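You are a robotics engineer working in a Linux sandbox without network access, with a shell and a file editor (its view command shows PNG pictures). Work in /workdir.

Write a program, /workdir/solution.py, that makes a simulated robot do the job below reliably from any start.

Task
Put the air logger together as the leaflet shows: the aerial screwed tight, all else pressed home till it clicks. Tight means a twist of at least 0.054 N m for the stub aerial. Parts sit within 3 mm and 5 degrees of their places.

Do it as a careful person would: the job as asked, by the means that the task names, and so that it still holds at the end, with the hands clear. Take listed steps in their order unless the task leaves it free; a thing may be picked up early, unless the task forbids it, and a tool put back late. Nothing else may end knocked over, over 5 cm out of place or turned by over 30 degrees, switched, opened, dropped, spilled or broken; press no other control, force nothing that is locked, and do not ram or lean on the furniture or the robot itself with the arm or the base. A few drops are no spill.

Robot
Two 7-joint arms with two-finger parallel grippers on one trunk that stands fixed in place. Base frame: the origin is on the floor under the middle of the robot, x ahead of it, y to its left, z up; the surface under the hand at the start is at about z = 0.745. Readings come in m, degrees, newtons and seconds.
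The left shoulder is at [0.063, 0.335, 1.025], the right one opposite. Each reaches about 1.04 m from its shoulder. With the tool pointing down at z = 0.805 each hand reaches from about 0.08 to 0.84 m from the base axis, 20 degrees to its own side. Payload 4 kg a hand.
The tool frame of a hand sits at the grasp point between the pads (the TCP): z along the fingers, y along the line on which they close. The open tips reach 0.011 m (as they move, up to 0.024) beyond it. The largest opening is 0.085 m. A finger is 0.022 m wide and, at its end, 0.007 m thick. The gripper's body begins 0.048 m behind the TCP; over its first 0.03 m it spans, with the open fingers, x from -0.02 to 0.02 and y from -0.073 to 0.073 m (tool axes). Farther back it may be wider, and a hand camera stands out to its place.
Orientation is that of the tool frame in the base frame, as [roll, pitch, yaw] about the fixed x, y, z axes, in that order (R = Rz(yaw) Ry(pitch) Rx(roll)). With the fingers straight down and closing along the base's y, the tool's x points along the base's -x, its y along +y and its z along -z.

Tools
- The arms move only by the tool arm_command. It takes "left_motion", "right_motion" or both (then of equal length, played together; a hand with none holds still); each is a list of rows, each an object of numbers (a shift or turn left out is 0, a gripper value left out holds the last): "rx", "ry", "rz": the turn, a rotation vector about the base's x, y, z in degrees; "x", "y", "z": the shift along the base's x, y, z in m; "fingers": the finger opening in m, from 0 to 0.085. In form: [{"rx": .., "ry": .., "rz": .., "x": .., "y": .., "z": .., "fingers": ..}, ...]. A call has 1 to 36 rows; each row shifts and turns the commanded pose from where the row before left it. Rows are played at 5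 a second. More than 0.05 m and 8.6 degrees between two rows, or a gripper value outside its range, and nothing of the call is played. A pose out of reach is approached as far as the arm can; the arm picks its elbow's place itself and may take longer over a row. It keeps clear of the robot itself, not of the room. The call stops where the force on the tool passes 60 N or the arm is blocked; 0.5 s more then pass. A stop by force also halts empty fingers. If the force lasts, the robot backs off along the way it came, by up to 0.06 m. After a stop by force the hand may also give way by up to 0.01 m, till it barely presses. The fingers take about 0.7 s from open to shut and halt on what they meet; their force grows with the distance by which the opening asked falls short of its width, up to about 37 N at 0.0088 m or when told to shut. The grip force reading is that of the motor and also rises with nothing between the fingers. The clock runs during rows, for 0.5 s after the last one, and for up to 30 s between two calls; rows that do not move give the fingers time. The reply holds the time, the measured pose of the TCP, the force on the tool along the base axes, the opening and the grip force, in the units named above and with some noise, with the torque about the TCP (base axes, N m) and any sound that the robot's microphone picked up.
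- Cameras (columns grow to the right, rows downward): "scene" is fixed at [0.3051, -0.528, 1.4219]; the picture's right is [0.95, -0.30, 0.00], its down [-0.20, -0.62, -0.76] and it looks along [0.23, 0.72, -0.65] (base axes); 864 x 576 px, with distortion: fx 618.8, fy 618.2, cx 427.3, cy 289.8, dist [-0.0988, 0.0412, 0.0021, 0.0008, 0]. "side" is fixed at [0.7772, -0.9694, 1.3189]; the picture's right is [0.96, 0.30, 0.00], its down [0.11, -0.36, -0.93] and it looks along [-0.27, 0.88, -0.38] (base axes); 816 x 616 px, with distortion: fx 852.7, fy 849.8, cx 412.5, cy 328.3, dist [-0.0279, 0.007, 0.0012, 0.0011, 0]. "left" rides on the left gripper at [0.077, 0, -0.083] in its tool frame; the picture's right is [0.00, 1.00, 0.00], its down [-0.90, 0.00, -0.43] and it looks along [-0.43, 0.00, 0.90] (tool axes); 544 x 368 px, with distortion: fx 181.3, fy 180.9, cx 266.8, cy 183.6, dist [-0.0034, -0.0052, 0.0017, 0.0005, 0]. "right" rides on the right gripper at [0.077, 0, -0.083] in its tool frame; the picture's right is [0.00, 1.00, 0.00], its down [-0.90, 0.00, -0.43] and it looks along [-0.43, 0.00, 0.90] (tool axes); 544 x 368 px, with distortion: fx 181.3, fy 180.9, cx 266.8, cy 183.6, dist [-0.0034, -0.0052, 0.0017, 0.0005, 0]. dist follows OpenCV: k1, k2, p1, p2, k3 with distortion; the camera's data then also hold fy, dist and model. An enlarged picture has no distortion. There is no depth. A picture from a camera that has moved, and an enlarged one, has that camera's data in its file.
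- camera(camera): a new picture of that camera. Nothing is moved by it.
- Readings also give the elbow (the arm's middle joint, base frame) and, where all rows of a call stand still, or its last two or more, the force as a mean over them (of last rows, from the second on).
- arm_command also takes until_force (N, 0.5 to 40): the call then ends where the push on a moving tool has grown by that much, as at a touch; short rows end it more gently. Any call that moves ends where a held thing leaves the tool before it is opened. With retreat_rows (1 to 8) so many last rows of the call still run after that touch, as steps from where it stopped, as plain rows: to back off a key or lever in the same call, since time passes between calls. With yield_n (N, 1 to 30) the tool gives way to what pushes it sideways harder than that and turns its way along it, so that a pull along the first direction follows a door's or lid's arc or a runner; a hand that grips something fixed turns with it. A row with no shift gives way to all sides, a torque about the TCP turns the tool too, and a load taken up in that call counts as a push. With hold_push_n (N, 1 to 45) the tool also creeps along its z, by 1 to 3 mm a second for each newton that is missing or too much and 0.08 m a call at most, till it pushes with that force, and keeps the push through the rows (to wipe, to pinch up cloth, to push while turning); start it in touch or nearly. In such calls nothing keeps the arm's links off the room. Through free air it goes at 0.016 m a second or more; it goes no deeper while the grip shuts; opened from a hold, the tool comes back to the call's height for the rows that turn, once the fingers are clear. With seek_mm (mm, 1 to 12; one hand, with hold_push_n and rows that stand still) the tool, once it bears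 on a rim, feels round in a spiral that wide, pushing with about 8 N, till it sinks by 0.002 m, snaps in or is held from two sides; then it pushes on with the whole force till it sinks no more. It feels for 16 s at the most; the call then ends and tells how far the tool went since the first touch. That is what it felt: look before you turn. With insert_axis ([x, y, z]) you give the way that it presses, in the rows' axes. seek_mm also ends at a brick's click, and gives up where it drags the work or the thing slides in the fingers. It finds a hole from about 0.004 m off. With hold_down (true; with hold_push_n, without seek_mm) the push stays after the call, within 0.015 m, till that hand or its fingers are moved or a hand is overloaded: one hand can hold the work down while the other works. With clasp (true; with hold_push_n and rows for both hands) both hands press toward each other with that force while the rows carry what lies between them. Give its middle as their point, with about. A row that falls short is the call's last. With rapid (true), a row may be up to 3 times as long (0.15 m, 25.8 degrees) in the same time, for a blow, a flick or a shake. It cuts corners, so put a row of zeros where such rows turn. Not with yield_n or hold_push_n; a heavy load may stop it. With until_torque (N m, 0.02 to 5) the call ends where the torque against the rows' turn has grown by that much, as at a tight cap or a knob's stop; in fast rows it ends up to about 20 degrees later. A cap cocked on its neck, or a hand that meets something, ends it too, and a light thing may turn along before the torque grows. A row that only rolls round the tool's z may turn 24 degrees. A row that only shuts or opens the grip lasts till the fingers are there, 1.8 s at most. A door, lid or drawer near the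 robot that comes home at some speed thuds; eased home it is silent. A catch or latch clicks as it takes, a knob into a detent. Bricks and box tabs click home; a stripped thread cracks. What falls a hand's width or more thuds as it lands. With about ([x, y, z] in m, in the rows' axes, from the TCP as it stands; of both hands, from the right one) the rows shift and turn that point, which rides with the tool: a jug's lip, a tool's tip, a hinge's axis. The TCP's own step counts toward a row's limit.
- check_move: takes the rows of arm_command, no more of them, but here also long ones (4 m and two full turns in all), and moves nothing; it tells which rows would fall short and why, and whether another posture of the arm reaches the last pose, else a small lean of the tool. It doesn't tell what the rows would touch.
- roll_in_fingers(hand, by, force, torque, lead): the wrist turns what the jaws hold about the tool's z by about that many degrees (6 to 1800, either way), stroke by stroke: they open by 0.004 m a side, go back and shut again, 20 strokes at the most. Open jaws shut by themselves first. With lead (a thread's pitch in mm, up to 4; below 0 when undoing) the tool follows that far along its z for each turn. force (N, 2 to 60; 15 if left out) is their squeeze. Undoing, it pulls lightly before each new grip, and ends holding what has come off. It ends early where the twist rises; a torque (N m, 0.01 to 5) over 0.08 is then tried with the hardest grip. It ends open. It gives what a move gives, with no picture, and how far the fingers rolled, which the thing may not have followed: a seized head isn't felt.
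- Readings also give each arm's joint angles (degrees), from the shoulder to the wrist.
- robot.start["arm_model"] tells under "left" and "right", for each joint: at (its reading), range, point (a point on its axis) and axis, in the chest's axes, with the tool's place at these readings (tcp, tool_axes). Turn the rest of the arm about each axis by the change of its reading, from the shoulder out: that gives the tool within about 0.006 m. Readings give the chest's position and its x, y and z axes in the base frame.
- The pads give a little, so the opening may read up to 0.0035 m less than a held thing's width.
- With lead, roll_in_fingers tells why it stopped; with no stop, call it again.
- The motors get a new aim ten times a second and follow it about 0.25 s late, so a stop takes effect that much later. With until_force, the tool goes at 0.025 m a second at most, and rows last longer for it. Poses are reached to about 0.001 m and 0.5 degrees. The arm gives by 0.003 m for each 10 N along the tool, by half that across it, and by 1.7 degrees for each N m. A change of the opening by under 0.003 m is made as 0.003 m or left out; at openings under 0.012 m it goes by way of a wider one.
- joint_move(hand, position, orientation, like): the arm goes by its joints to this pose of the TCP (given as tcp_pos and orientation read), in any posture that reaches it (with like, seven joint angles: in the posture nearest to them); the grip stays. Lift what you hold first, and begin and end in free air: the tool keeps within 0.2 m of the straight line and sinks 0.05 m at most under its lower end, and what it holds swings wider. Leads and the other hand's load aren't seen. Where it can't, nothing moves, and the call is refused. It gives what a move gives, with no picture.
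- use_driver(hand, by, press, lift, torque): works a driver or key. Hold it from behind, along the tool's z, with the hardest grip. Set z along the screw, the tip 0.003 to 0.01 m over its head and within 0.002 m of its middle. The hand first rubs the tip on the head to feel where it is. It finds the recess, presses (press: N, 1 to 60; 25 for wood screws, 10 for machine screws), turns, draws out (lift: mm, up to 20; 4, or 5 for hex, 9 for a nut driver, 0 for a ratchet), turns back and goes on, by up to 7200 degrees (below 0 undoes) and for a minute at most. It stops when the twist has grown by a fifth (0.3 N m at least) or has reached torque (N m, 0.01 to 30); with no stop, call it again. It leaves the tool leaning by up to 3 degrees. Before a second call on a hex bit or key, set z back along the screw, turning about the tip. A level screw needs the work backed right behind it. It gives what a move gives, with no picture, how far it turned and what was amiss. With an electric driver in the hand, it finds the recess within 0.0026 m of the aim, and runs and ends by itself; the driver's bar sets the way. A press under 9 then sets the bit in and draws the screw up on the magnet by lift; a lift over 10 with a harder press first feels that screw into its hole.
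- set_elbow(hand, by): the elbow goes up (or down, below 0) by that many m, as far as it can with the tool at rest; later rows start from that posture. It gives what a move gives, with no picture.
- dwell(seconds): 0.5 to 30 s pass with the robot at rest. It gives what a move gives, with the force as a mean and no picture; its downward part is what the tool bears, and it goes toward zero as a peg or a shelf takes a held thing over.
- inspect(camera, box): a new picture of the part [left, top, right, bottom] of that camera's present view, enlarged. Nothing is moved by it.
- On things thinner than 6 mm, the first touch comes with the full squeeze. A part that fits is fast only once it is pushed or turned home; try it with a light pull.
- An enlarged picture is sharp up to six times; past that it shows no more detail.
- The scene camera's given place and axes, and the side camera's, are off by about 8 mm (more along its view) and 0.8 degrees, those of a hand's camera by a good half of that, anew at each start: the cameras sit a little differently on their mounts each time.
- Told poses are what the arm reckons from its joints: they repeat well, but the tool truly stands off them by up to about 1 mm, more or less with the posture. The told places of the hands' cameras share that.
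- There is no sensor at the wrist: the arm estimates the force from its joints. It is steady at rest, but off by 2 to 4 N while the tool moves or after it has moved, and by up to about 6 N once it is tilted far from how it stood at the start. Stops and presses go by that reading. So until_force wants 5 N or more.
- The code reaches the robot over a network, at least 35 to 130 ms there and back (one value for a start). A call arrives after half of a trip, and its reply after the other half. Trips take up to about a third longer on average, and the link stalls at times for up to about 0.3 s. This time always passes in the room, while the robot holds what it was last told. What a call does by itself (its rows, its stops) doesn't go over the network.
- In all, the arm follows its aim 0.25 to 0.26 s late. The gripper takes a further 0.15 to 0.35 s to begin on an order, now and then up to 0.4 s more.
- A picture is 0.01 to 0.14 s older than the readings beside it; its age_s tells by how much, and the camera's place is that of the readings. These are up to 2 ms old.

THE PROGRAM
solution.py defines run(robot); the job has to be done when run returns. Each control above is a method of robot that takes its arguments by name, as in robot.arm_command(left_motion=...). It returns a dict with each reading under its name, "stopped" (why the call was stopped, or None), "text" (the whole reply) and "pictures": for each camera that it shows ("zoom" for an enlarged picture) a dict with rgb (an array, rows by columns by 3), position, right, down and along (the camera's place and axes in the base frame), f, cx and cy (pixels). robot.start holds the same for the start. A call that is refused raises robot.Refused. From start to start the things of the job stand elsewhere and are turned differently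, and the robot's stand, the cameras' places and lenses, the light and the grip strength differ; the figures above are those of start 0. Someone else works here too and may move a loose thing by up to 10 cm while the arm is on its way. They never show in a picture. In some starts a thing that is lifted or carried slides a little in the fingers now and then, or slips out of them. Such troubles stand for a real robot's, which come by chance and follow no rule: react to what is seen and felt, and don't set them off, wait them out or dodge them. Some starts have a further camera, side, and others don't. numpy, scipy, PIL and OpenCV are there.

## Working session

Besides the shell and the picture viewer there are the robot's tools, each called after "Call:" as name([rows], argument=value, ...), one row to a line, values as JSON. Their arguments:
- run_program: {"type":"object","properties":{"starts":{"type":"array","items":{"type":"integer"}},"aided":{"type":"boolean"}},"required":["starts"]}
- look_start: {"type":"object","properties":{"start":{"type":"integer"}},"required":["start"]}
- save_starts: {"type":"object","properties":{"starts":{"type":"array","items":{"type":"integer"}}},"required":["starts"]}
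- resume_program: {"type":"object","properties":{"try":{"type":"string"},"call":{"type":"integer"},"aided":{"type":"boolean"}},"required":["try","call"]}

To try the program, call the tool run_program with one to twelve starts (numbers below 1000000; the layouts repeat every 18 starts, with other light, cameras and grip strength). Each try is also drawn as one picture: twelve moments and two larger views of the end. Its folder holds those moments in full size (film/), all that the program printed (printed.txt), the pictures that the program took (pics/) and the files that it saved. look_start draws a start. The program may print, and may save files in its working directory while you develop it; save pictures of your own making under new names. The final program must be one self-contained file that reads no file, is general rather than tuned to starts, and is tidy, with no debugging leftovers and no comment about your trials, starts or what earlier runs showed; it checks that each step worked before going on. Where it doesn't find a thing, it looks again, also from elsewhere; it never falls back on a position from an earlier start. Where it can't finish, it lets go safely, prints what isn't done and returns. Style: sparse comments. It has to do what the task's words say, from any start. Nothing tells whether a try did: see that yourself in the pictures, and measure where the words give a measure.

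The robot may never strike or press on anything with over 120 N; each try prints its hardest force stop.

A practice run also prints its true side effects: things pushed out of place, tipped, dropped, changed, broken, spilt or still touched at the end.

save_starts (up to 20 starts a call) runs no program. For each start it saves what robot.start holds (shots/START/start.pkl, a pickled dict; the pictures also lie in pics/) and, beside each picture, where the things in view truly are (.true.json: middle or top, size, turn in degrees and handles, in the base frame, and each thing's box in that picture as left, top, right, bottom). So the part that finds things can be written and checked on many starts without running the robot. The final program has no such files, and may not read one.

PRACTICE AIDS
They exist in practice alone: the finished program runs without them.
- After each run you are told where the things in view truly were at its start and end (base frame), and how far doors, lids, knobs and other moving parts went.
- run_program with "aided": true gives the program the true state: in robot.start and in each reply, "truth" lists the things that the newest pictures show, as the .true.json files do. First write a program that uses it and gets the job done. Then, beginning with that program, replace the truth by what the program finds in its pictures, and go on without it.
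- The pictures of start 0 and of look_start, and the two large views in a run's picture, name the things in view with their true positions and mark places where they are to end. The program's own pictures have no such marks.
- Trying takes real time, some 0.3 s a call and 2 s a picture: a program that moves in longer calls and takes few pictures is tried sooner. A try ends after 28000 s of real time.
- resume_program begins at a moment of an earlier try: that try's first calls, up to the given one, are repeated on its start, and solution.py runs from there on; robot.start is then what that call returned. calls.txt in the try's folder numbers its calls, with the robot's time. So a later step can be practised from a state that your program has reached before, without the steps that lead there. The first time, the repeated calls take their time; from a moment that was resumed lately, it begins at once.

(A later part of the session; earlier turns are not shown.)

```bash
cd /workdir; ls; wc -l src/*.py; cat src/a_shapes.py src/b_models.py
```

```text
build.py
dev.py
dv.py
ed.py
exp
layouts.txt
pics
runs
shots
sm.sh
solution.py
src
src_020
src_024
start0
tools.py
  243 src/a_shapes.py
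  119 src/b_models.py
  176 src/c_fit.py
  275 src/d_arm.py
  137 src/e_find.py
  226 src/f_bench.py
  221 src/g_hands.py
  323 src/h_job.py
 1720 total
"""Assembles the air logger. Lengths are in mm and angles in degrees."""
import math
from contextlib import suppress
from dataclasses import dataclass
from functools import cached_property, lru_cache
from itertools import product

import cv2
import numpy as np
from scipy.optimize import least_squares
from scipy.spatial import ConvexHull
from scipy.spatial.transform import Rotation

TABLE = 745.0
HEADROOM = TABLE + 95


# ---------------------------------------------------------------- poses

def turn(vector):
    return cv2.Rodrigues(np.radians(np.asarray(vector, float)))[0]


def pose(x=0.0, y=0.0, z=0.0, rx=0.0, ry=0.0, rz=0.0):
    T = np.eye(4)
    T[:3, :3] = turn([rx, ry, rz])
    T[:3, 3] = x, y, z
    return T


def placed(position, rotation):
    """A pose from the robot's own units."""
    T = pose(*1000 * np.array(position))
    T[:3, :3] = rotation.as_matrix()
    return T


def twist(T):
    return np.r_[T[:3, 3], Rotation.from_matrix(T[:3, :3]).as_rotvec(degrees=True)]


def inverse(T):
    return np.linalg.inv(T)


def apply(T, points):
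    return np.asarray(points, float) @ T[:3, :3].T + T[:3, 3]


def heading(vector):
    return math.degrees(math.atan2(vector[1], vector[0]))


def wrap(angle):
    return (angle + 180.0) % 360.0 - 180.0


def tilt(T):
    return math.degrees(math.acos(np.clip(T[2, 2], -1.0, 1.0)))


def resting(T, height=0.0):
    """The level pose on the bench under this one."""
    return pose(*T[:2, 3], TABLE + height, rz=heading(T[:, 0]))


def grounded(shape, T):
    """The pose raised or lowered till the shape just touches the bench."""
    return pose(z=TABLE - apply(T, shape.points)[:, 2].min()) @ T


def spun(T, point, vector):
    """The pose turned about one of its points."""
    pivot = apply(T, point)
    return pose(*pivot, *vector) @ pose(*-pivot) @ T


def norm(vector):
    return float(np.linalg.norm(vector))


# ---------------------------------------------------------------- shapes

# A tint is the mix of red, green and blue that is higher inside an edge than outside.
ANY = (0.0, 0.0, 0.0)
LIGHT = (0.33, 0.34, 0.33)
DARK = (-0.33, -0.34, -0.33)
YELLOW = (0.4, 0.4, -0.8)
BLUE = (-0.7, 0.0, 0.7)
RED = (0.8, -0.4, -0.4)
TEAL = (-0.8, 0.4, 0.4)
GREEN = (-0.6, 0.8, -0.2)
ORANGE = (0.7, 0.0, -0.7)
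GOLD = (0.8, -0.3, -0.5)
ON_BOARD = (0.2, -0.9, 0.0)
IN_RIM = (-0.2, 0.9, 0.0)


def circle(radius, x=0.0, count=48):
    angles = np.linspace(0, 2 * np.pi, count, endpoint=False)
    return np.c_[x + radius * np.cos(angles), radius * np.sin(angles)]


def oblong(length, width, x=0.0, corner=0.0):
    angles = np.radians(np.linspace(0, 90, 5) if corner else [45.0])
    arcs = []
    for quarter, (sx, sy) in enumerate([(1, 1), (-1, 1), (-1, -1), (1, -1)]):
        a = angles + quarter * np.pi / 2
        middle = [x + sx * (length / 2 - corner), sy * (width / 2 - corner)]
        arcs.append(middle + corner * np.c_[np.cos(a), np.sin(a)])
    return np.vstack(arcs)


def level(curve, z):
    return np.c_[curve, np.full(len(curve), z)]


def prism(curve, low, high):
    return np.vstack([level(curve, low), level(curve, high)])


def lathe(profile, x=0.0):
    return np.vstack([level(circle(radius, x), z) for radius, z in profile])


def rounded_box(length, width, height, radius):
    layers = []
    for a in np.radians([0, 22.5, 45, 67.5, 90]):
        inset, rise = radius * (1 - math.cos(a)), radius * (1 - math.sin(a))
        curve = oblong(length - 2 * inset, width - 2 * inset, 0, max(radius - inset, 0.01))
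        layers += [level(curve, rise), level(curve, height - rise)]
    return np.vstack(layers)


def resample(ring, lengths, step):
    """Evenly spaced points and directions on a closed polygon."""
    ends = np.cumsum(lengths)
    at = (np.arange(max(8, int(ends[-1] / step))) + 0.5)
    at *= ends[-1] / len(at)
    side = np.searchsorted(ends, at)
    along = (np.roll(ring, -1, axis=0) - ring)[side]
    points = ring[side] + along * (1 - (ends[side] - at) / lengths[side])[:, None]
    return points, along / np.linalg.norm(along, axis=1)[:, None]


class Solid:
    """A convex body: it shows its silhouette if it has a tint, and hides what is behind it."""

    def __init__(self, points, tint=None):
        hull = ConvexHull(points)
        self.points = np.asarray(points, float)[hull.vertices]
        self.planes = np.unique(hull.equations.round(4), axis=0)
        self.tint = tint

    def moved(self, shift):
        return Solid(self.points + shift, self.tint)

    def distance(self, points):
        return (points @ self.planes[:, :3].T + self.planes[:, 3]).max(axis=1)

    def edge(self, eye, step):
        rays = self.points - eye
        ahead = rays.mean(axis=0) / norm(rays.mean(axis=0))
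        right = np.cross(ahead, np.eye(3)[np.argmin(abs(ahead))])
        right /= norm(right)
        depth = rays @ ahead
        flat = rays @ np.c_[right, np.cross(right, ahead)] * (depth.mean() / depth)[:, None]
        order = cv2.convexHull(flat.astype(np.float32), returnPoints=False)[:, 0]
        lengths = np.linalg.norm(np.roll(flat[order], -1, axis=0) - flat[order], axis=1)
        return resample(self.points[order], lengths + 1e-9, step)

    def hides(self, points, eye, margin):
        depth = points @ self.planes[:, :3].T + self.planes[:, 3] - margin
        slope = (eye - points) @ self.planes[:, :3].T
        crossing = -depth / np.where(abs(slope) < 1e-9, 1e-9, slope)
        enter = np.where(slope < 0, crossing, 0.0).max(axis=1)
        leave = np.where(slope >= 0, crossing, 1.0).min(axis=1)
        return enter < leave


class Shell(Solid):
    """A solid that is open underneath."""

    def hides(self, points, eye, margin):
        hidden = super().hides(points, eye, margin)
        if eye[2] < 0:
            mouth = points + (eye - points) * (points[:, 2:] / (points[:, 2:] - eye[2]))
            hidden &= (self.distance(mouth + [0, 0, 5]) > -2) | (self.distance(points) > -1)
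        return hidden


class Line:
    """A level curve; for a wall, its height is `facing` where its outside looks at the eye."""

    def __init__(self, curve, z, tint, facing=None):
        self.curve, self.z, self.tint = curve, z, tint
        self.facing = z if facing is None else facing

    def moved(self, shift):
        return Line(self.curve + shift[:2], self.z + shift[2], self.tint, self.facing + shift[2])

    def edge(self, eye, step):
        lengths = np.linalg.norm(np.roll(self.curve, -1, axis=0) - self.curve, axis=1)
        points, along = resample(self.curve, lengths, step)
        outward = along[:, ::-1] * [1, -1]
        faces = ((eye[:2] - points) * outward).sum(axis=1) > 0
        return np.c_[points, np.where(faces, self.facing, self.z)], level(along, 0.0)


class Shape:
    def __init__(self, *pieces):
        self.pieces = pieces
        self.solids = [p for p in pieces if isinstance(p, Solid)]
        self.edges = [p for p in pieces if p.tint is not None]
        self.points = np.vstack([s.points for s in self.solids])
        self.low, self.high = self.points.min(axis=0), self.points.max(axis=0)
        self.middle = (self.low + self.high) / 2
        self.radius = float(np.linalg.norm(self.points - self.middle, axis=1).max())

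    def moved(self, shift):
        return [piece.moved(np.array(shift)) for piece in self.pieces]

    def distance(self, points):
        return np.min([s.distance(points) for s in self.solids], axis=0)

    @cached_property
    def skin(self):
        """Points spread over the surface."""
        ticks = [np.linspace(a, b, 2 + int((b - a) / 4)) for a, b in zip(self.low, self.high)]
        grid = np.stack(np.meshgrid(*ticks), axis=-1).reshape(-1, 3)
        return grid[abs(self.distance(grid) + 0.5) < 2.0]

    def hides(self, points, eye, margin):
        return np.any([s.hides(points, eye, margin) for s in self.solids], axis=0)

    def outline(self, eye, step):
        """Points, directions, tints and piece numbers of the edges that the eye sees."""
        found = [piece.edge(eye, step) for piece in self.edges]
        points, along = (np.vstack(column) for column in zip(*found))
        piece = np.repeat(np.arange(len(found)), [len(p) for p, _ in found])
        tints = np.array([edge.tint for edge in self.edges])[piece]
        seen = ~self.hides(points, eye, -0.08)
        return points[seen], along[seen], tints[seen], piece[seen]
# ---------------------------------------------------------------- the kit

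@dataclass(eq=False)
class Part:
    name: str
    shape: Shape
    period: float           # the turn after which it looks the same; 0 if round
    seat: tuple = None      # where its foot ends up on the base
    width: float = 0.0      # between the fingers
    tips: float = 0.0       # height of the fingertips over its foot
    entry: float = 0.0      # height over the seat at which it can first touch
    inside: float = 0.0     # height over the seat below which it has surely entered
    rim: np.ndarray = None  # outside of its socket
    mark: str = None        # the end that bears a dark label, fan or bore


def socket(outside, inside, chamfer, x):
    pads = [Line(oblong(1.56, 5.2, x + 3 * k), BOARD, GOLD) for k in (-1.5, -0.5, 0.5, 1.5)]
    return [Line(outside, RIM, ON_BOARD, BOARD), Line(inside, BOARD, IN_RIM, RIM - chamfer), *pads]


def box_socket(length, width, x):
    return socket(oblong(length + 4.6, width + 4.6, x), oblong(length + 0.4, width + 0.4, x), 0.5, x)


BOARD, SEAT, RIM = 7.0, 7.6, 10.5
BASE = Part("base", Shape(
    Solid(prism(oblong(180, 58, 0, 4), 0, 5)), Line(oblong(164, 50, 0, 3), BOARD, GREEN),
    *box_socket(26, 42, -55), *box_socket(36, 36, -18), *box_socket(32, 26, 22),
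    *socket(circle(11, 53), circle(8.75, 53), 0, 53),
    Solid(lathe([(2.8, BOARD), (2.8, 39.1), (1.8, 40.1)], -78), ANY),
    Solid(lathe([(3, BOARD), (3, 44), (2, 45)], 72), ANY),
    Solid(prism(oblong(11.8, 11.8, 72), BOARD, 14.3), ANY)), 360)
BATTERY = Part("battery", Shape(Solid(rounded_box(26, 41.9, 16.85, 2), YELLOW)),
               180, (-55, 0, SEAT), 42, 7, 3, 2.4, oblong(30.6, 46.6, -55), "top")
DUST = Part("dust sensor", Shape(
    Solid(rounded_box(35.85, 35.85, 16.1, 0.9), BLUE), Line(circle(11), 16.1, ORANGE)),
    90, (-18, 0, SEAT), 36, 7, 3, 2.4, oblong(40.6, 40.6, -18), "top")
DISPLAY = Part("display", Shape(
    Solid(rounded_box(32, 26, 21.3, 0.9), RED), Solid(prism(oblong(30, 23.9), 21.3, 23.2), ANY)),
    180, (22, 0, SEAT), 26, 8, 3, 2.4, oblong(36.6, 30.6, 22))
GAS = Part("gas sensor", Shape(
    Solid(lathe([(7.9, 0), (8.5, 0.6), (8.5, 6)]), ORANGE), Line(circle(8.2), 6, BLUE),
    Solid(lathe([(8.2, 6), (8.2, 13.5), (6.5, 18.1)]), ANY),
    Line(circle(6.5), 18.1, ANY), Line(circle(5.5), 18.1, ANY)),
    0, (53, 0, SEAT), 16.4, 7, 3, 2.4, circle(11, 53))
HOLES = [circle(3.85, -78), circle(10.25, -18), circle(4, 72), oblong(27.8, 21.7, 22, 1.2),
         *[oblong(1.5, 19.3, 51 + 4 * k, 0.6) for k in (-1.5, -0.5, 0.5, 1.5)]]
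COVER = Part("cover", Shape(
    Shell(prism(oblong(180.1, 58.1, 0, 4.1), 0, 28), LIGHT), Line(oblong(176, 54, 0, 2), 0, DARK),
    *[Line(hole, z, DARK) for hole in HOLES for z in (28, 26.5)]),
    360, (0, 0, 6), 58, 8, 40, 4.5)
CAP = Part("inlet cap", Shape(
    Solid(lathe([(13.45, 6), (13.45, 14.7), (12, 16.1)]), TEAL), Line(circle(12), 16.1, ANY),
    Solid(lathe([(9, 0), (10, 1), (10, 6)]), ANY), Line(circle(9), 0, ANY)), 0, (-18, 0, 28.4), 27, 7.5, 6, 4)
KNOB = Part("menu knob", Shape(Solid(lathe([(9.95, 0), (9.95, 14.3), (9.4, 15.5)]), DARK)),
            0, (72, 0, 35), 19.6, 4, 11, 6, mark="foot")
AERIAL = Part("aerial", Shape(
    Solid(lathe([(6.9, 0), (6.9, 12)]), ANY),
    Solid(lathe([(6.2, 12), (6.2, 30.5), (4, 75.5), (2.5, 77.8)]), DARK)),
    0, (-78, 0, 35), 12.4, 14, 6, 4.6)
HOLDER = Part("aerial holder", Shape(
    Solid(prism(oblong(50, 50), 0, 4)), Line(oblong(49.4, 49.4, 0, 1), 4.7, LIGHT),
    Solid(prism(circle(2.5), 4, 14))), 90)
PERCHED = Shape(*HOLDER.shape.pieces, *AERIAL.shape.moved((0, 0, 6)))

MODULES = [BATTERY, DUST, DISPLAY, GAS]
STEPS = MODULES + [COVER, CAP, KNOB, AERIAL]


@lru_cache(None)
def logger(fitted):
    """The base with these parts on it."""
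    pieces = list(BASE.shape.pieces)
    for part in fitted:
        pieces += part.shape.moved(part.seat)
        if part.rim is not None:
            pieces.append(Solid(prism(part.rim, BOARD, RIM)))
    return Shape(*pieces)


# ---------------------------------------------------------------- the hand, in its tool frame

def fingertip(opening):
    """How far the tips reach beyond the TCP; the fingers swing on parallel links."""
    return math.sqrt(57.15 ** 2 - (opening / 2 - 5.5) ** 2) - 32.85


def block(x, y, z):
    return np.array([(a, b, c) for a in x for b in y for c in z], float)


PALM = [Solid(block((-38, 38), (-38, 38), (-62, -140))),
        Solid(block((-66, -30), (-24, 24), (-62, -115))),
        Solid(block((40, 102), (-24, 24), (-92, -190))),
        Solid(np.vstack([block([88], (-24, 24), [-60]), block((58, 102), (-24, 24), [-80])]))]


@lru_cache(None)
def hand_shape(opening, palm=True):
    tip, inner = fingertip(opening), opening / 2
    pad = np.vstack([block((-11, 11), (inner, inner + 7.5), [tip]),
                     block((-11, 11), (inner, inner + 8.5), [tip - 38])])
    finger = np.vstack([block((-9, 9), (inner + 7, inner + 10), [tip - 8]),
                        block((-13.5, 13.5), (inner + 7, inner + 16), [tip - 28]),
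                        block((-13.5, 13.5), (inner + 2, inner + 31), [tip - 48])])
    links = np.vstack([block((-19.5, 19.5), (inner + 1, inner + 24), [tip - 38]),
                       block((-19.5, 19.5), (inner - 2, inner + 31), [tip - 52]),
                       block((-19.5, 19.5), (8, 64 + opening / 10), (-62, -92))])
    sides = [Solid(p * [1, side, 1]) for p in (pad, finger, links) for side in (1, -1)]
    return Shape(*sides, *(PALM if palm else PALM[:2]))


def pointing(position, yaw, lean=0.0):
    """Fingers down, the camera standing out toward `yaw`; a lean lifts the camera."""
    T = pose(*position, rz=yaw) @ pose(ry=-lean)
    return T @ np.diag([1.0, -1.0, -1.0, 1.0])
```

```bash
cd /workdir; cat src/c_fit.py src/e_find.py
```

```text
# ---------------------------------------------------------------- fitting shapes to pictures

class View:
    """An enlarged picture, its camera's pose and the things that block it."""

    def __init__(self, picture, camera, blockers=()):
        self.rgb = cv2.GaussianBlur(picture["rgb"].astype(np.float32), (0, 0), 0.9)
        self.f, self.centre = picture["f"], np.array([picture["cx"], picture["cy"]])
        self.size = np.array(self.rgb.shape[1::-1])
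        self.camera, self.blockers = camera, list(blockers)
        grain = np.median(abs(self.rgb[:, 2:] - self.rgb[:, :-2])) / 2
        self.floor = 0.6 + 3.0 * grain

    def project(self, points):
        local = apply(inverse(self.camera), points)
        depth = np.maximum(local[..., 2:], 1e-3)
        return local[..., :2] / depth * self.f + self.centre, local

    def within(self, pixels, margin=0):
        return ((pixels >= margin) & (pixels <= self.size - 1 - margin)).all(axis=-1)

    def sample(self, image, pixels):
        pixels = np.clip(pixels, -1e4, 1e4).astype(np.float32)
        return cv2.remap(image, pixels[..., 0], pixels[..., 1], cv2.INTER_LINEAR,
                         borderMode=cv2.BORDER_REPLICATE)

    def scale(self, point):
        """Millimetres per pixel at a point."""
        return max(self.project(point)[1][2], 30.0) / self.f

    def blocked(self, points, margin=1.0):
        hidden = np.zeros(len(points), bool)
        for shape, T in self.blockers:
            back = inverse(T)
            hidden |= shape.hides(apply(back, points), apply(back, self.camera[:3, 3]), margin)
        return hidden

    def outline(self, shape, T, spacing=5.0):
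        """Visible edge points in the room, their inward picture normals, tints and pieces."""
        step = spacing * self.scale(apply(T, shape.middle))
        points, along, tints, piece = shape.outline(apply(inverse(T), self.camera[:3, 3]), step)
        points, along = apply(T, points), along @ T[:3, :3].T
        pixels = self.project(points)[0]
        tangent = self.project(points + 0.1 * along)[0] - pixels
        normals = tangent[:, ::-1] * [1, -1] / (np.linalg.norm(tangent, axis=1)[:, None] + 1e-9)
        keep = self.within(pixels, 3)
        keep[keep] = ~self.blocked(points[keep])
        return points[keep], normals[keep], tints[keep], piece[keep]

    def edges(self, pixels, normals, tints, reach):
        """Offsets and strengths of the edge peaks along each normal."""
        steps = np.arange(-reach - 2, reach + 3)
        colour = self.sample(self.rgb, pixels[:, None] + steps[:, None] * normals[:, None])
        change = (colour[:, 2:] - colour[:, :-2]) / 2
        signal = np.where(tints.any(axis=1)[:, None], np.einsum("nsc,nc->ns", change, tints),
                          np.linalg.norm(change, axis=2) / 1.7)
        before, here, after = signal[:, :-2], signal[:, 1:-1], signal[:, 2:]
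        peak = (here > before) & (here >= after) & (here > self.floor)
        shift = (after - before) / (2 * np.maximum(2 * here - before - after, 1e-6))
        return steps[2:-2] + np.where(peak, shift, 0.0), np.where(peak, here, 0.0)


@dataclass
class Fit:
    T: np.ndarray
    score: float
    spread: np.ndarray = None


FREE = 1e3
RESTING = (FREE, FREE, 0.005, 0.005, 0.005, 5.0)
LOOSE = (FREE, FREE, FREE, 8.0, 8.0, 8.0)


def refine(shape, views, T, sigma=RESTING, frame=None, reaches=(3.0, 1.5, 0.7, 0.4)):
    """Moves a shape onto its edges. `sigma` is how far it may go in `frame`, per axis."""
    if frame is None:
        frame = pose(*apply(T, shape.middle))
    rest, prior = inverse(frame) @ T, np.diag(1 / np.square(sigma))
    shift, score = np.zeros(6), 0.0
    for reach in reaches:
        moved, pivot = frame @ pose(*shift) @ rest, frame @ pose(*shift[:3])
        seen = [edge_rows(shape, view, moved, pivot, reach) for view in views]
        seen = [rows for rows in seen if rows is not None]
        if not seen:
            return Fit(T, 0.0)
        step = np.zeros(6)
        for narrowing in (1.0, 0.7, 0.5, 0.35, 0.25):
            normal, pull, hits = prior.copy(), -prior @ shift, []
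            for slopes, offsets, strengths, span, floor, scale in seen:
                width = max(span * narrowing, 0.8)
                gaps = offsets - (slopes @ step)[:, None]
                best = np.argmax(np.sqrt(strengths) / (1 + (gaps / width) ** 2), axis=1)
                pick = np.arange(len(best)), best
                weight = strengths[pick] / (strengths[pick] + 3 * floor)
                weight /= (1 + (gaps[pick] / width) ** 2) ** 2
                weight *= 250 / max(len(best), 40)
                normal += slopes.T @ (slopes * weight[:, None])
                pull += slopes.T @ (weight * offsets[pick])
                near = abs(gaps) < max(1.2, 0.2 / scale)
                hits.append((near & (strengths > 1.5 * floor)).any(axis=1))
            step = np.linalg.solve(normal + 1e-3 * np.eye(6), pull)
        shift += step
        hits = np.concatenate(hits)
        score = hits.sum() / max(len(hits), 25)
    return Fit(frame @ pose(*shift) @ rest, float(score), np.linalg.inv(normal))


def edge_rows(shape, view, T, frame, reach):
    points, normals, tints, _ = view.outline(shape, T)
    if len(points) < 6:
        return None
    pixels, local = view.project(points)
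    scale = view.scale(points.mean(axis=0))
    span = int(np.clip(reach / scale, 2, 40))
    offsets, strengths = view.edges(pixels, normals, tints, span)
    slope = np.c_[normals, -(normals * local[:, :2]).sum(axis=1) / local[:, 2]]
    slope = slope * view.f / local[:, 2:] @ view.camera[:3, :3].T @ frame[:3, :3]
    lever = np.radians(apply(inverse(frame), points))
    return np.c_[slope, np.cross(lever, slope)], offsets, strengths, span, view.floor, scale


class Sweep:
    """A picture's blurred edges, against which a shape is tried in many places at once."""

    def __init__(self, view, point, step):
        cell = step / view.scale(point)
        self.view, self.shrink, self.fields = view, min(1.0, 1.5 / cell), {}
        small = cv2.resize(view.rgb, None, fx=self.shrink, fy=self.shrink, interpolation=cv2.INTER_AREA)
        small = cv2.GaussianBlur(small, (0, 0), max(0.6 * cell * self.shrink, 0.5))
        self.dy, self.dx = np.gradient(small, axis=(0, 1))

    def scores(self, shape, T, shifts):
        view, total = self.view, np.zeros(len(shifts))
        length = 2 * np.pi * shape.radius / view.scale(apply(T, shape.middle))
        points, normals, tints, _ = view.outline(shape, T, max(3.0, length / 70))
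        if len(points) < 12:
            return total
        pixels = view.project(points[:, None] + shifts)[0]
        inside, pixels = view.within(pixels), (pixels + 0.5) * self.shrink - 0.5
        for tint in set(map(tuple, tints)):
            if tint not in self.fields:
                self.fields[tint] = edge_field(self.dx, self.dy, np.array(tint), 1.5 + view.floor)
            rows = (tints == tint).all(axis=1)
            nx, ny = normals[rows].T
            want = np.c_[nx, ny] if any(tint) else np.c_[nx * nx - ny * ny, 2 * nx * ny]
            agree = np.einsum("nsc,nc->ns", view.sample(self.fields[tint], pixels[rows]), want)
            total += (np.maximum(agree, 0) ** 2 * inside[rows]).sum(axis=0)
        return total / len(points)


def search(shape, views, poses, radius, step, heights=(0.0,), keep=4):
    """Slides each trial pose over the bench and returns the best matching ones."""
    sweeps = [Sweep(view, apply(poses[0], shape.middle), step) for view in views]
    ticks = np.arange(-int(radius / step), int(radius / step) + 1) * step
    shifts = np.array([(x, y, z) for x in ticks for y in ticks for z in heights
                       if math.hypot(x, y) <= radius])
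    found = []
    for T in poses:
        total = np.mean([sweep.scores(shape, T, shifts) for sweep in sweeps], axis=0)
        for _ in range(math.ceil(keep / len(poses))):
            best = int(np.argmax(total))
            found.append(Fit(pose(*shifts[best]) @ T, total[best]))
            total[np.linalg.norm(shifts - shifts[best], axis=1) < 2.5 * step] = 0
    return sorted(found, key=lambda fit: -fit.score)[:keep]


def edge_field(dx, dy, tint, floor):
    """Edge directions, of unit length where the edge is strong; doubled angles if untinted."""
    if tint.any():
        field = np.dstack([dx @ tint, dy @ tint])
        return (field / np.hypot(np.linalg.norm(field, axis=2), floor)[..., None]).astype(np.float32)
    field = np.dstack([(dx * dx - dy * dy).mean(axis=2), (2 * dx * dy).mean(axis=2)])
    return (field / ((dx * dx + dy * dy).mean(axis=2) + floor ** 2)[..., None]).astype(np.float32)
# ---------------------------------------------------------------- finding things on the bench

CELL = 2.0
GRID = level(np.mgrid[120:880:CELL, -340:600:CELL].reshape(2, -1).T, TABLE + 12).reshape(380, -1, 3)


class Chart:
    """A whole picture laid flat on the bench, its colours taken relative to the bench's."""

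    def __init__(self, view):
        pixels, local = view.project(GRID)
        rgb = view.sample(view.rgb, pixels)
        coarse = GRID[::4, ::4]
        hidden = view.blocked(coarse.reshape(-1, 3), 3).reshape(coarse.shape[:2]).astype(np.uint8)
        hidden = cv2.resize(hidden, GRID.shape[1::-1], interpolation=cv2.INTER_NEAREST)
        self.seen = view.within(pixels) & (local[..., 2] > 0) & (hidden == 0)
        bench = cv2.medianBlur(rgb.astype(np.uint8), 75)
        red, green, blue = np.log((rgb + 10) / (bench + 10.0)).transpose(2, 0, 1)
        self.light = (red + green + blue) / 3
        a, b = (red - blue) / 2 ** 0.5, (2 * green - red - blue) / 6 ** 0.5
        self.hue, self.vivid = np.degrees(np.arctan2(b, a)), np.hypot(a, b)

    def coloured(self, hue, spread, full):
        return np.minimum(self.vivid / full, 1) * np.exp(-(wrap(self.hue - hue) / spread) ** 2)

    def plain(self, full):
        return np.clip(self.light / full - 2 * self.vivid, 0, 1)

    def likeness(self, part):
        if part is GAS:
            blurred = cv2.GaussianBlur(self.light, (0, 0), 4)
            speckled = np.minimum(abs(self.light - blurred) / 0.15, 1)
            return 0.3 * speckled * (self.vivid < 0.3) + self.coloured(-14, 16, 0.2)
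        if part in (COVER, HOLDER):
            return self.plain(0.3)
        if part in (KNOB, AERIAL):
            return self.plain(-0.7)
        return self.coloured(*{BASE: (122, 25, 0.25), BATTERY: (22, 14, 0.9), DUST: (180, 14, 0.5),
                               DISPLAY: (-36, 18, 0.3), CAP: (151, 14, 0.45)}[part])


def stencil(length, width, yaw):
    """Mean inside a footprint, less the mean of a band round it."""
    half = int((length / 2 + 22) / CELL)
    x, y = (np.mgrid[-half:half + 1, -half:half + 1].T @ turn([0, 0, yaw])[:2, :2]).T * CELL
    outside = np.maximum(abs(x) - length / 2, abs(y) - width / 2)
    inner, band = outside < 0, (outside > 6) & (outside < 18)
    return (inner / inner.sum() - 1.5 * band / band.sum()).astype(np.float32)


def candidates(shape, colours, charts, taken, count):
    """Spots and turns where the colours of these parts show in several charts, the best first."""
    length, width = sorted((shape.high - shape.low)[:2], reverse=True)
    yaws = np.arange(0, 180, 10) if length > 2 * width else [0]
    maps = [(np.max([chart.likeness(part) for part in colours], axis=0) * chart.seen)
            .astype(np.float32) for chart in charts]
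    seen = np.array([chart.seen for chart in charts])
    scores = []
    for yaw in yaws:
        kernel = stencil(length, width, yaw)
        logs = np.log(np.maximum([cv2.filter2D(m, -1, kernel) for m in maps], 0) + 0.02)
        scores.append(np.exp((logs * seen).sum(axis=0) / np.maximum(seen.sum(axis=0), 1)) - 0.02)
    best = np.max(scores, axis=0) * np.minimum(seen.sum(axis=0) / 2, 1) ** 3
    for other, T in taken:
        local = apply(inverse(T), GRID)
        best[((local > other.low - 6) & (local < other.high + 6))[..., :2].all(axis=2)] = 0
    found = []
    for _ in range(count):
        cell = np.unravel_index(np.argmax(best), best.shape)
        if best[cell] < 0.02:
            break
        found.append((GRID[cell][:2], yaws[np.argmax([score[cell] for score in scores])], best[cell]))
        best[np.linalg.norm(GRID - GRID[cell], axis=2) < max(width * 0.7, 20)] = 0
    return found


def match(shape, view, guess, yaws, radius, sigma):
    """The best fit within a radius of a guess, turned by one of these angles."""
    trials = [spun(guess, shape.middle, (0, 0, yaw)) for yaw in yaws]
    fits = [refine(shape, [view], found.T, sigma) for found in search(shape, [view], trials, radius, 1.5)]
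    return max(fits, key=lambda fit: fit.score)


def turns(shape, period, within=180):
    """Trial turns, finer for larger things."""
    step = min(10.0, 200 / shape.radius)
    half = min(period / 2, within)
    return np.arange(-half, half + 0.1, step) if period else [0.0]


def stances(part):
    """The ways in which a part can lie, each with the turn after which it looks the same."""
    ways = [(pose(), part.period)]
    if part is not COVER:
        ways.append((pose(ry=90), 360))
    if part is not AERIAL:
        ways.append((pose(ry=180), part.period))
    if part.period == 180:
        ways.append((pose(rx=90), 360))
    return ways


def match_fallen(part, views, xy, radius, heights):
    """The best fit for a part that may lie any way up, also on other things."""
    shape, fits = part.shape, []
    step = 2.0 if shape.radius < 20 else 3.0
    lean = min(15.0, 600 / shape.radius)
    wobbles = [lean * np.array([x, y, z / 2]) for x in range(-2, 3) for y in range(-2, 3) for z in (-1, 0, 1)]
    for stance, period in stances(part):
        trials = [grounded(shape, pose(*xy, rz=yaw) @ stance @ pose(*-shape.middle))
                  for yaw in turns(shape, period)[::2]]
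        for rough in search(shape, views, trials, radius, step, heights, keep=3):
            leaning = [spun(rough.T, shape.middle, wobble) for wobble in wobbles]
            near = search(shape, views, leaning, 1.5 * step, step, (-5, 0, 5), keep=3)
            fits += [refine(shape, views, found.T, LOOSE, reaches=(4, 3, 1.5, 0.7, 0.4))
                     for found in [rough] + near]
    fits = [fit for fit in fits if apply(fit.T, shape.points)[:, 2].min() > TABLE - 3]
    trace("fallen", *[(round(f.score, 2), round(tilt(f.T))) for f in sorted(fits, key=lambda fit: -fit.score)[:8]])
    return max(fits, key=lambda fit: fit.score - tilt(fit.T) / 4000, default=Fit(pose(), 0.0))


def upended(part, views, T):
    """Whether the dark mark of a part shows on the other end than this pose has it."""
    half, votes = round(0.66 * part.shape.high[0]), 0.0
    grid = np.mgrid[-half:half:0.5, -half:half:0.5].T
    for end, z, way in (("foot", 0, -1), ("top", part.shape.high[2], 1)):
        patch = apply(T, level(grid.reshape(-1, 2), z))
        for view in views:
            ray, pixels = view.camera[:3, 3] - patch.mean(axis=0), view.project(patch)[0]
            facing = way * ray @ T[:3, 2] / norm(ray)
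            if facing > 0.2 and view.within(pixels).all() and not view.blocked(patch[::7]).any():
                face = view.sample(view.rgb, pixels.reshape(grid.shape)).max(axis=2) + 5
                filled = cv2.morphologyEx(face, cv2.MORPH_CLOSE, np.ones((17, 17), np.uint8))
                marked = np.percentile(1 - face / filled, 93) > 0.2
                trace("mark", end, round(facing, 2), np.percentile(1 - face / filled, 93))
                votes += facing if marked == (end == part.mark) else -facing
    return votes < 0
```

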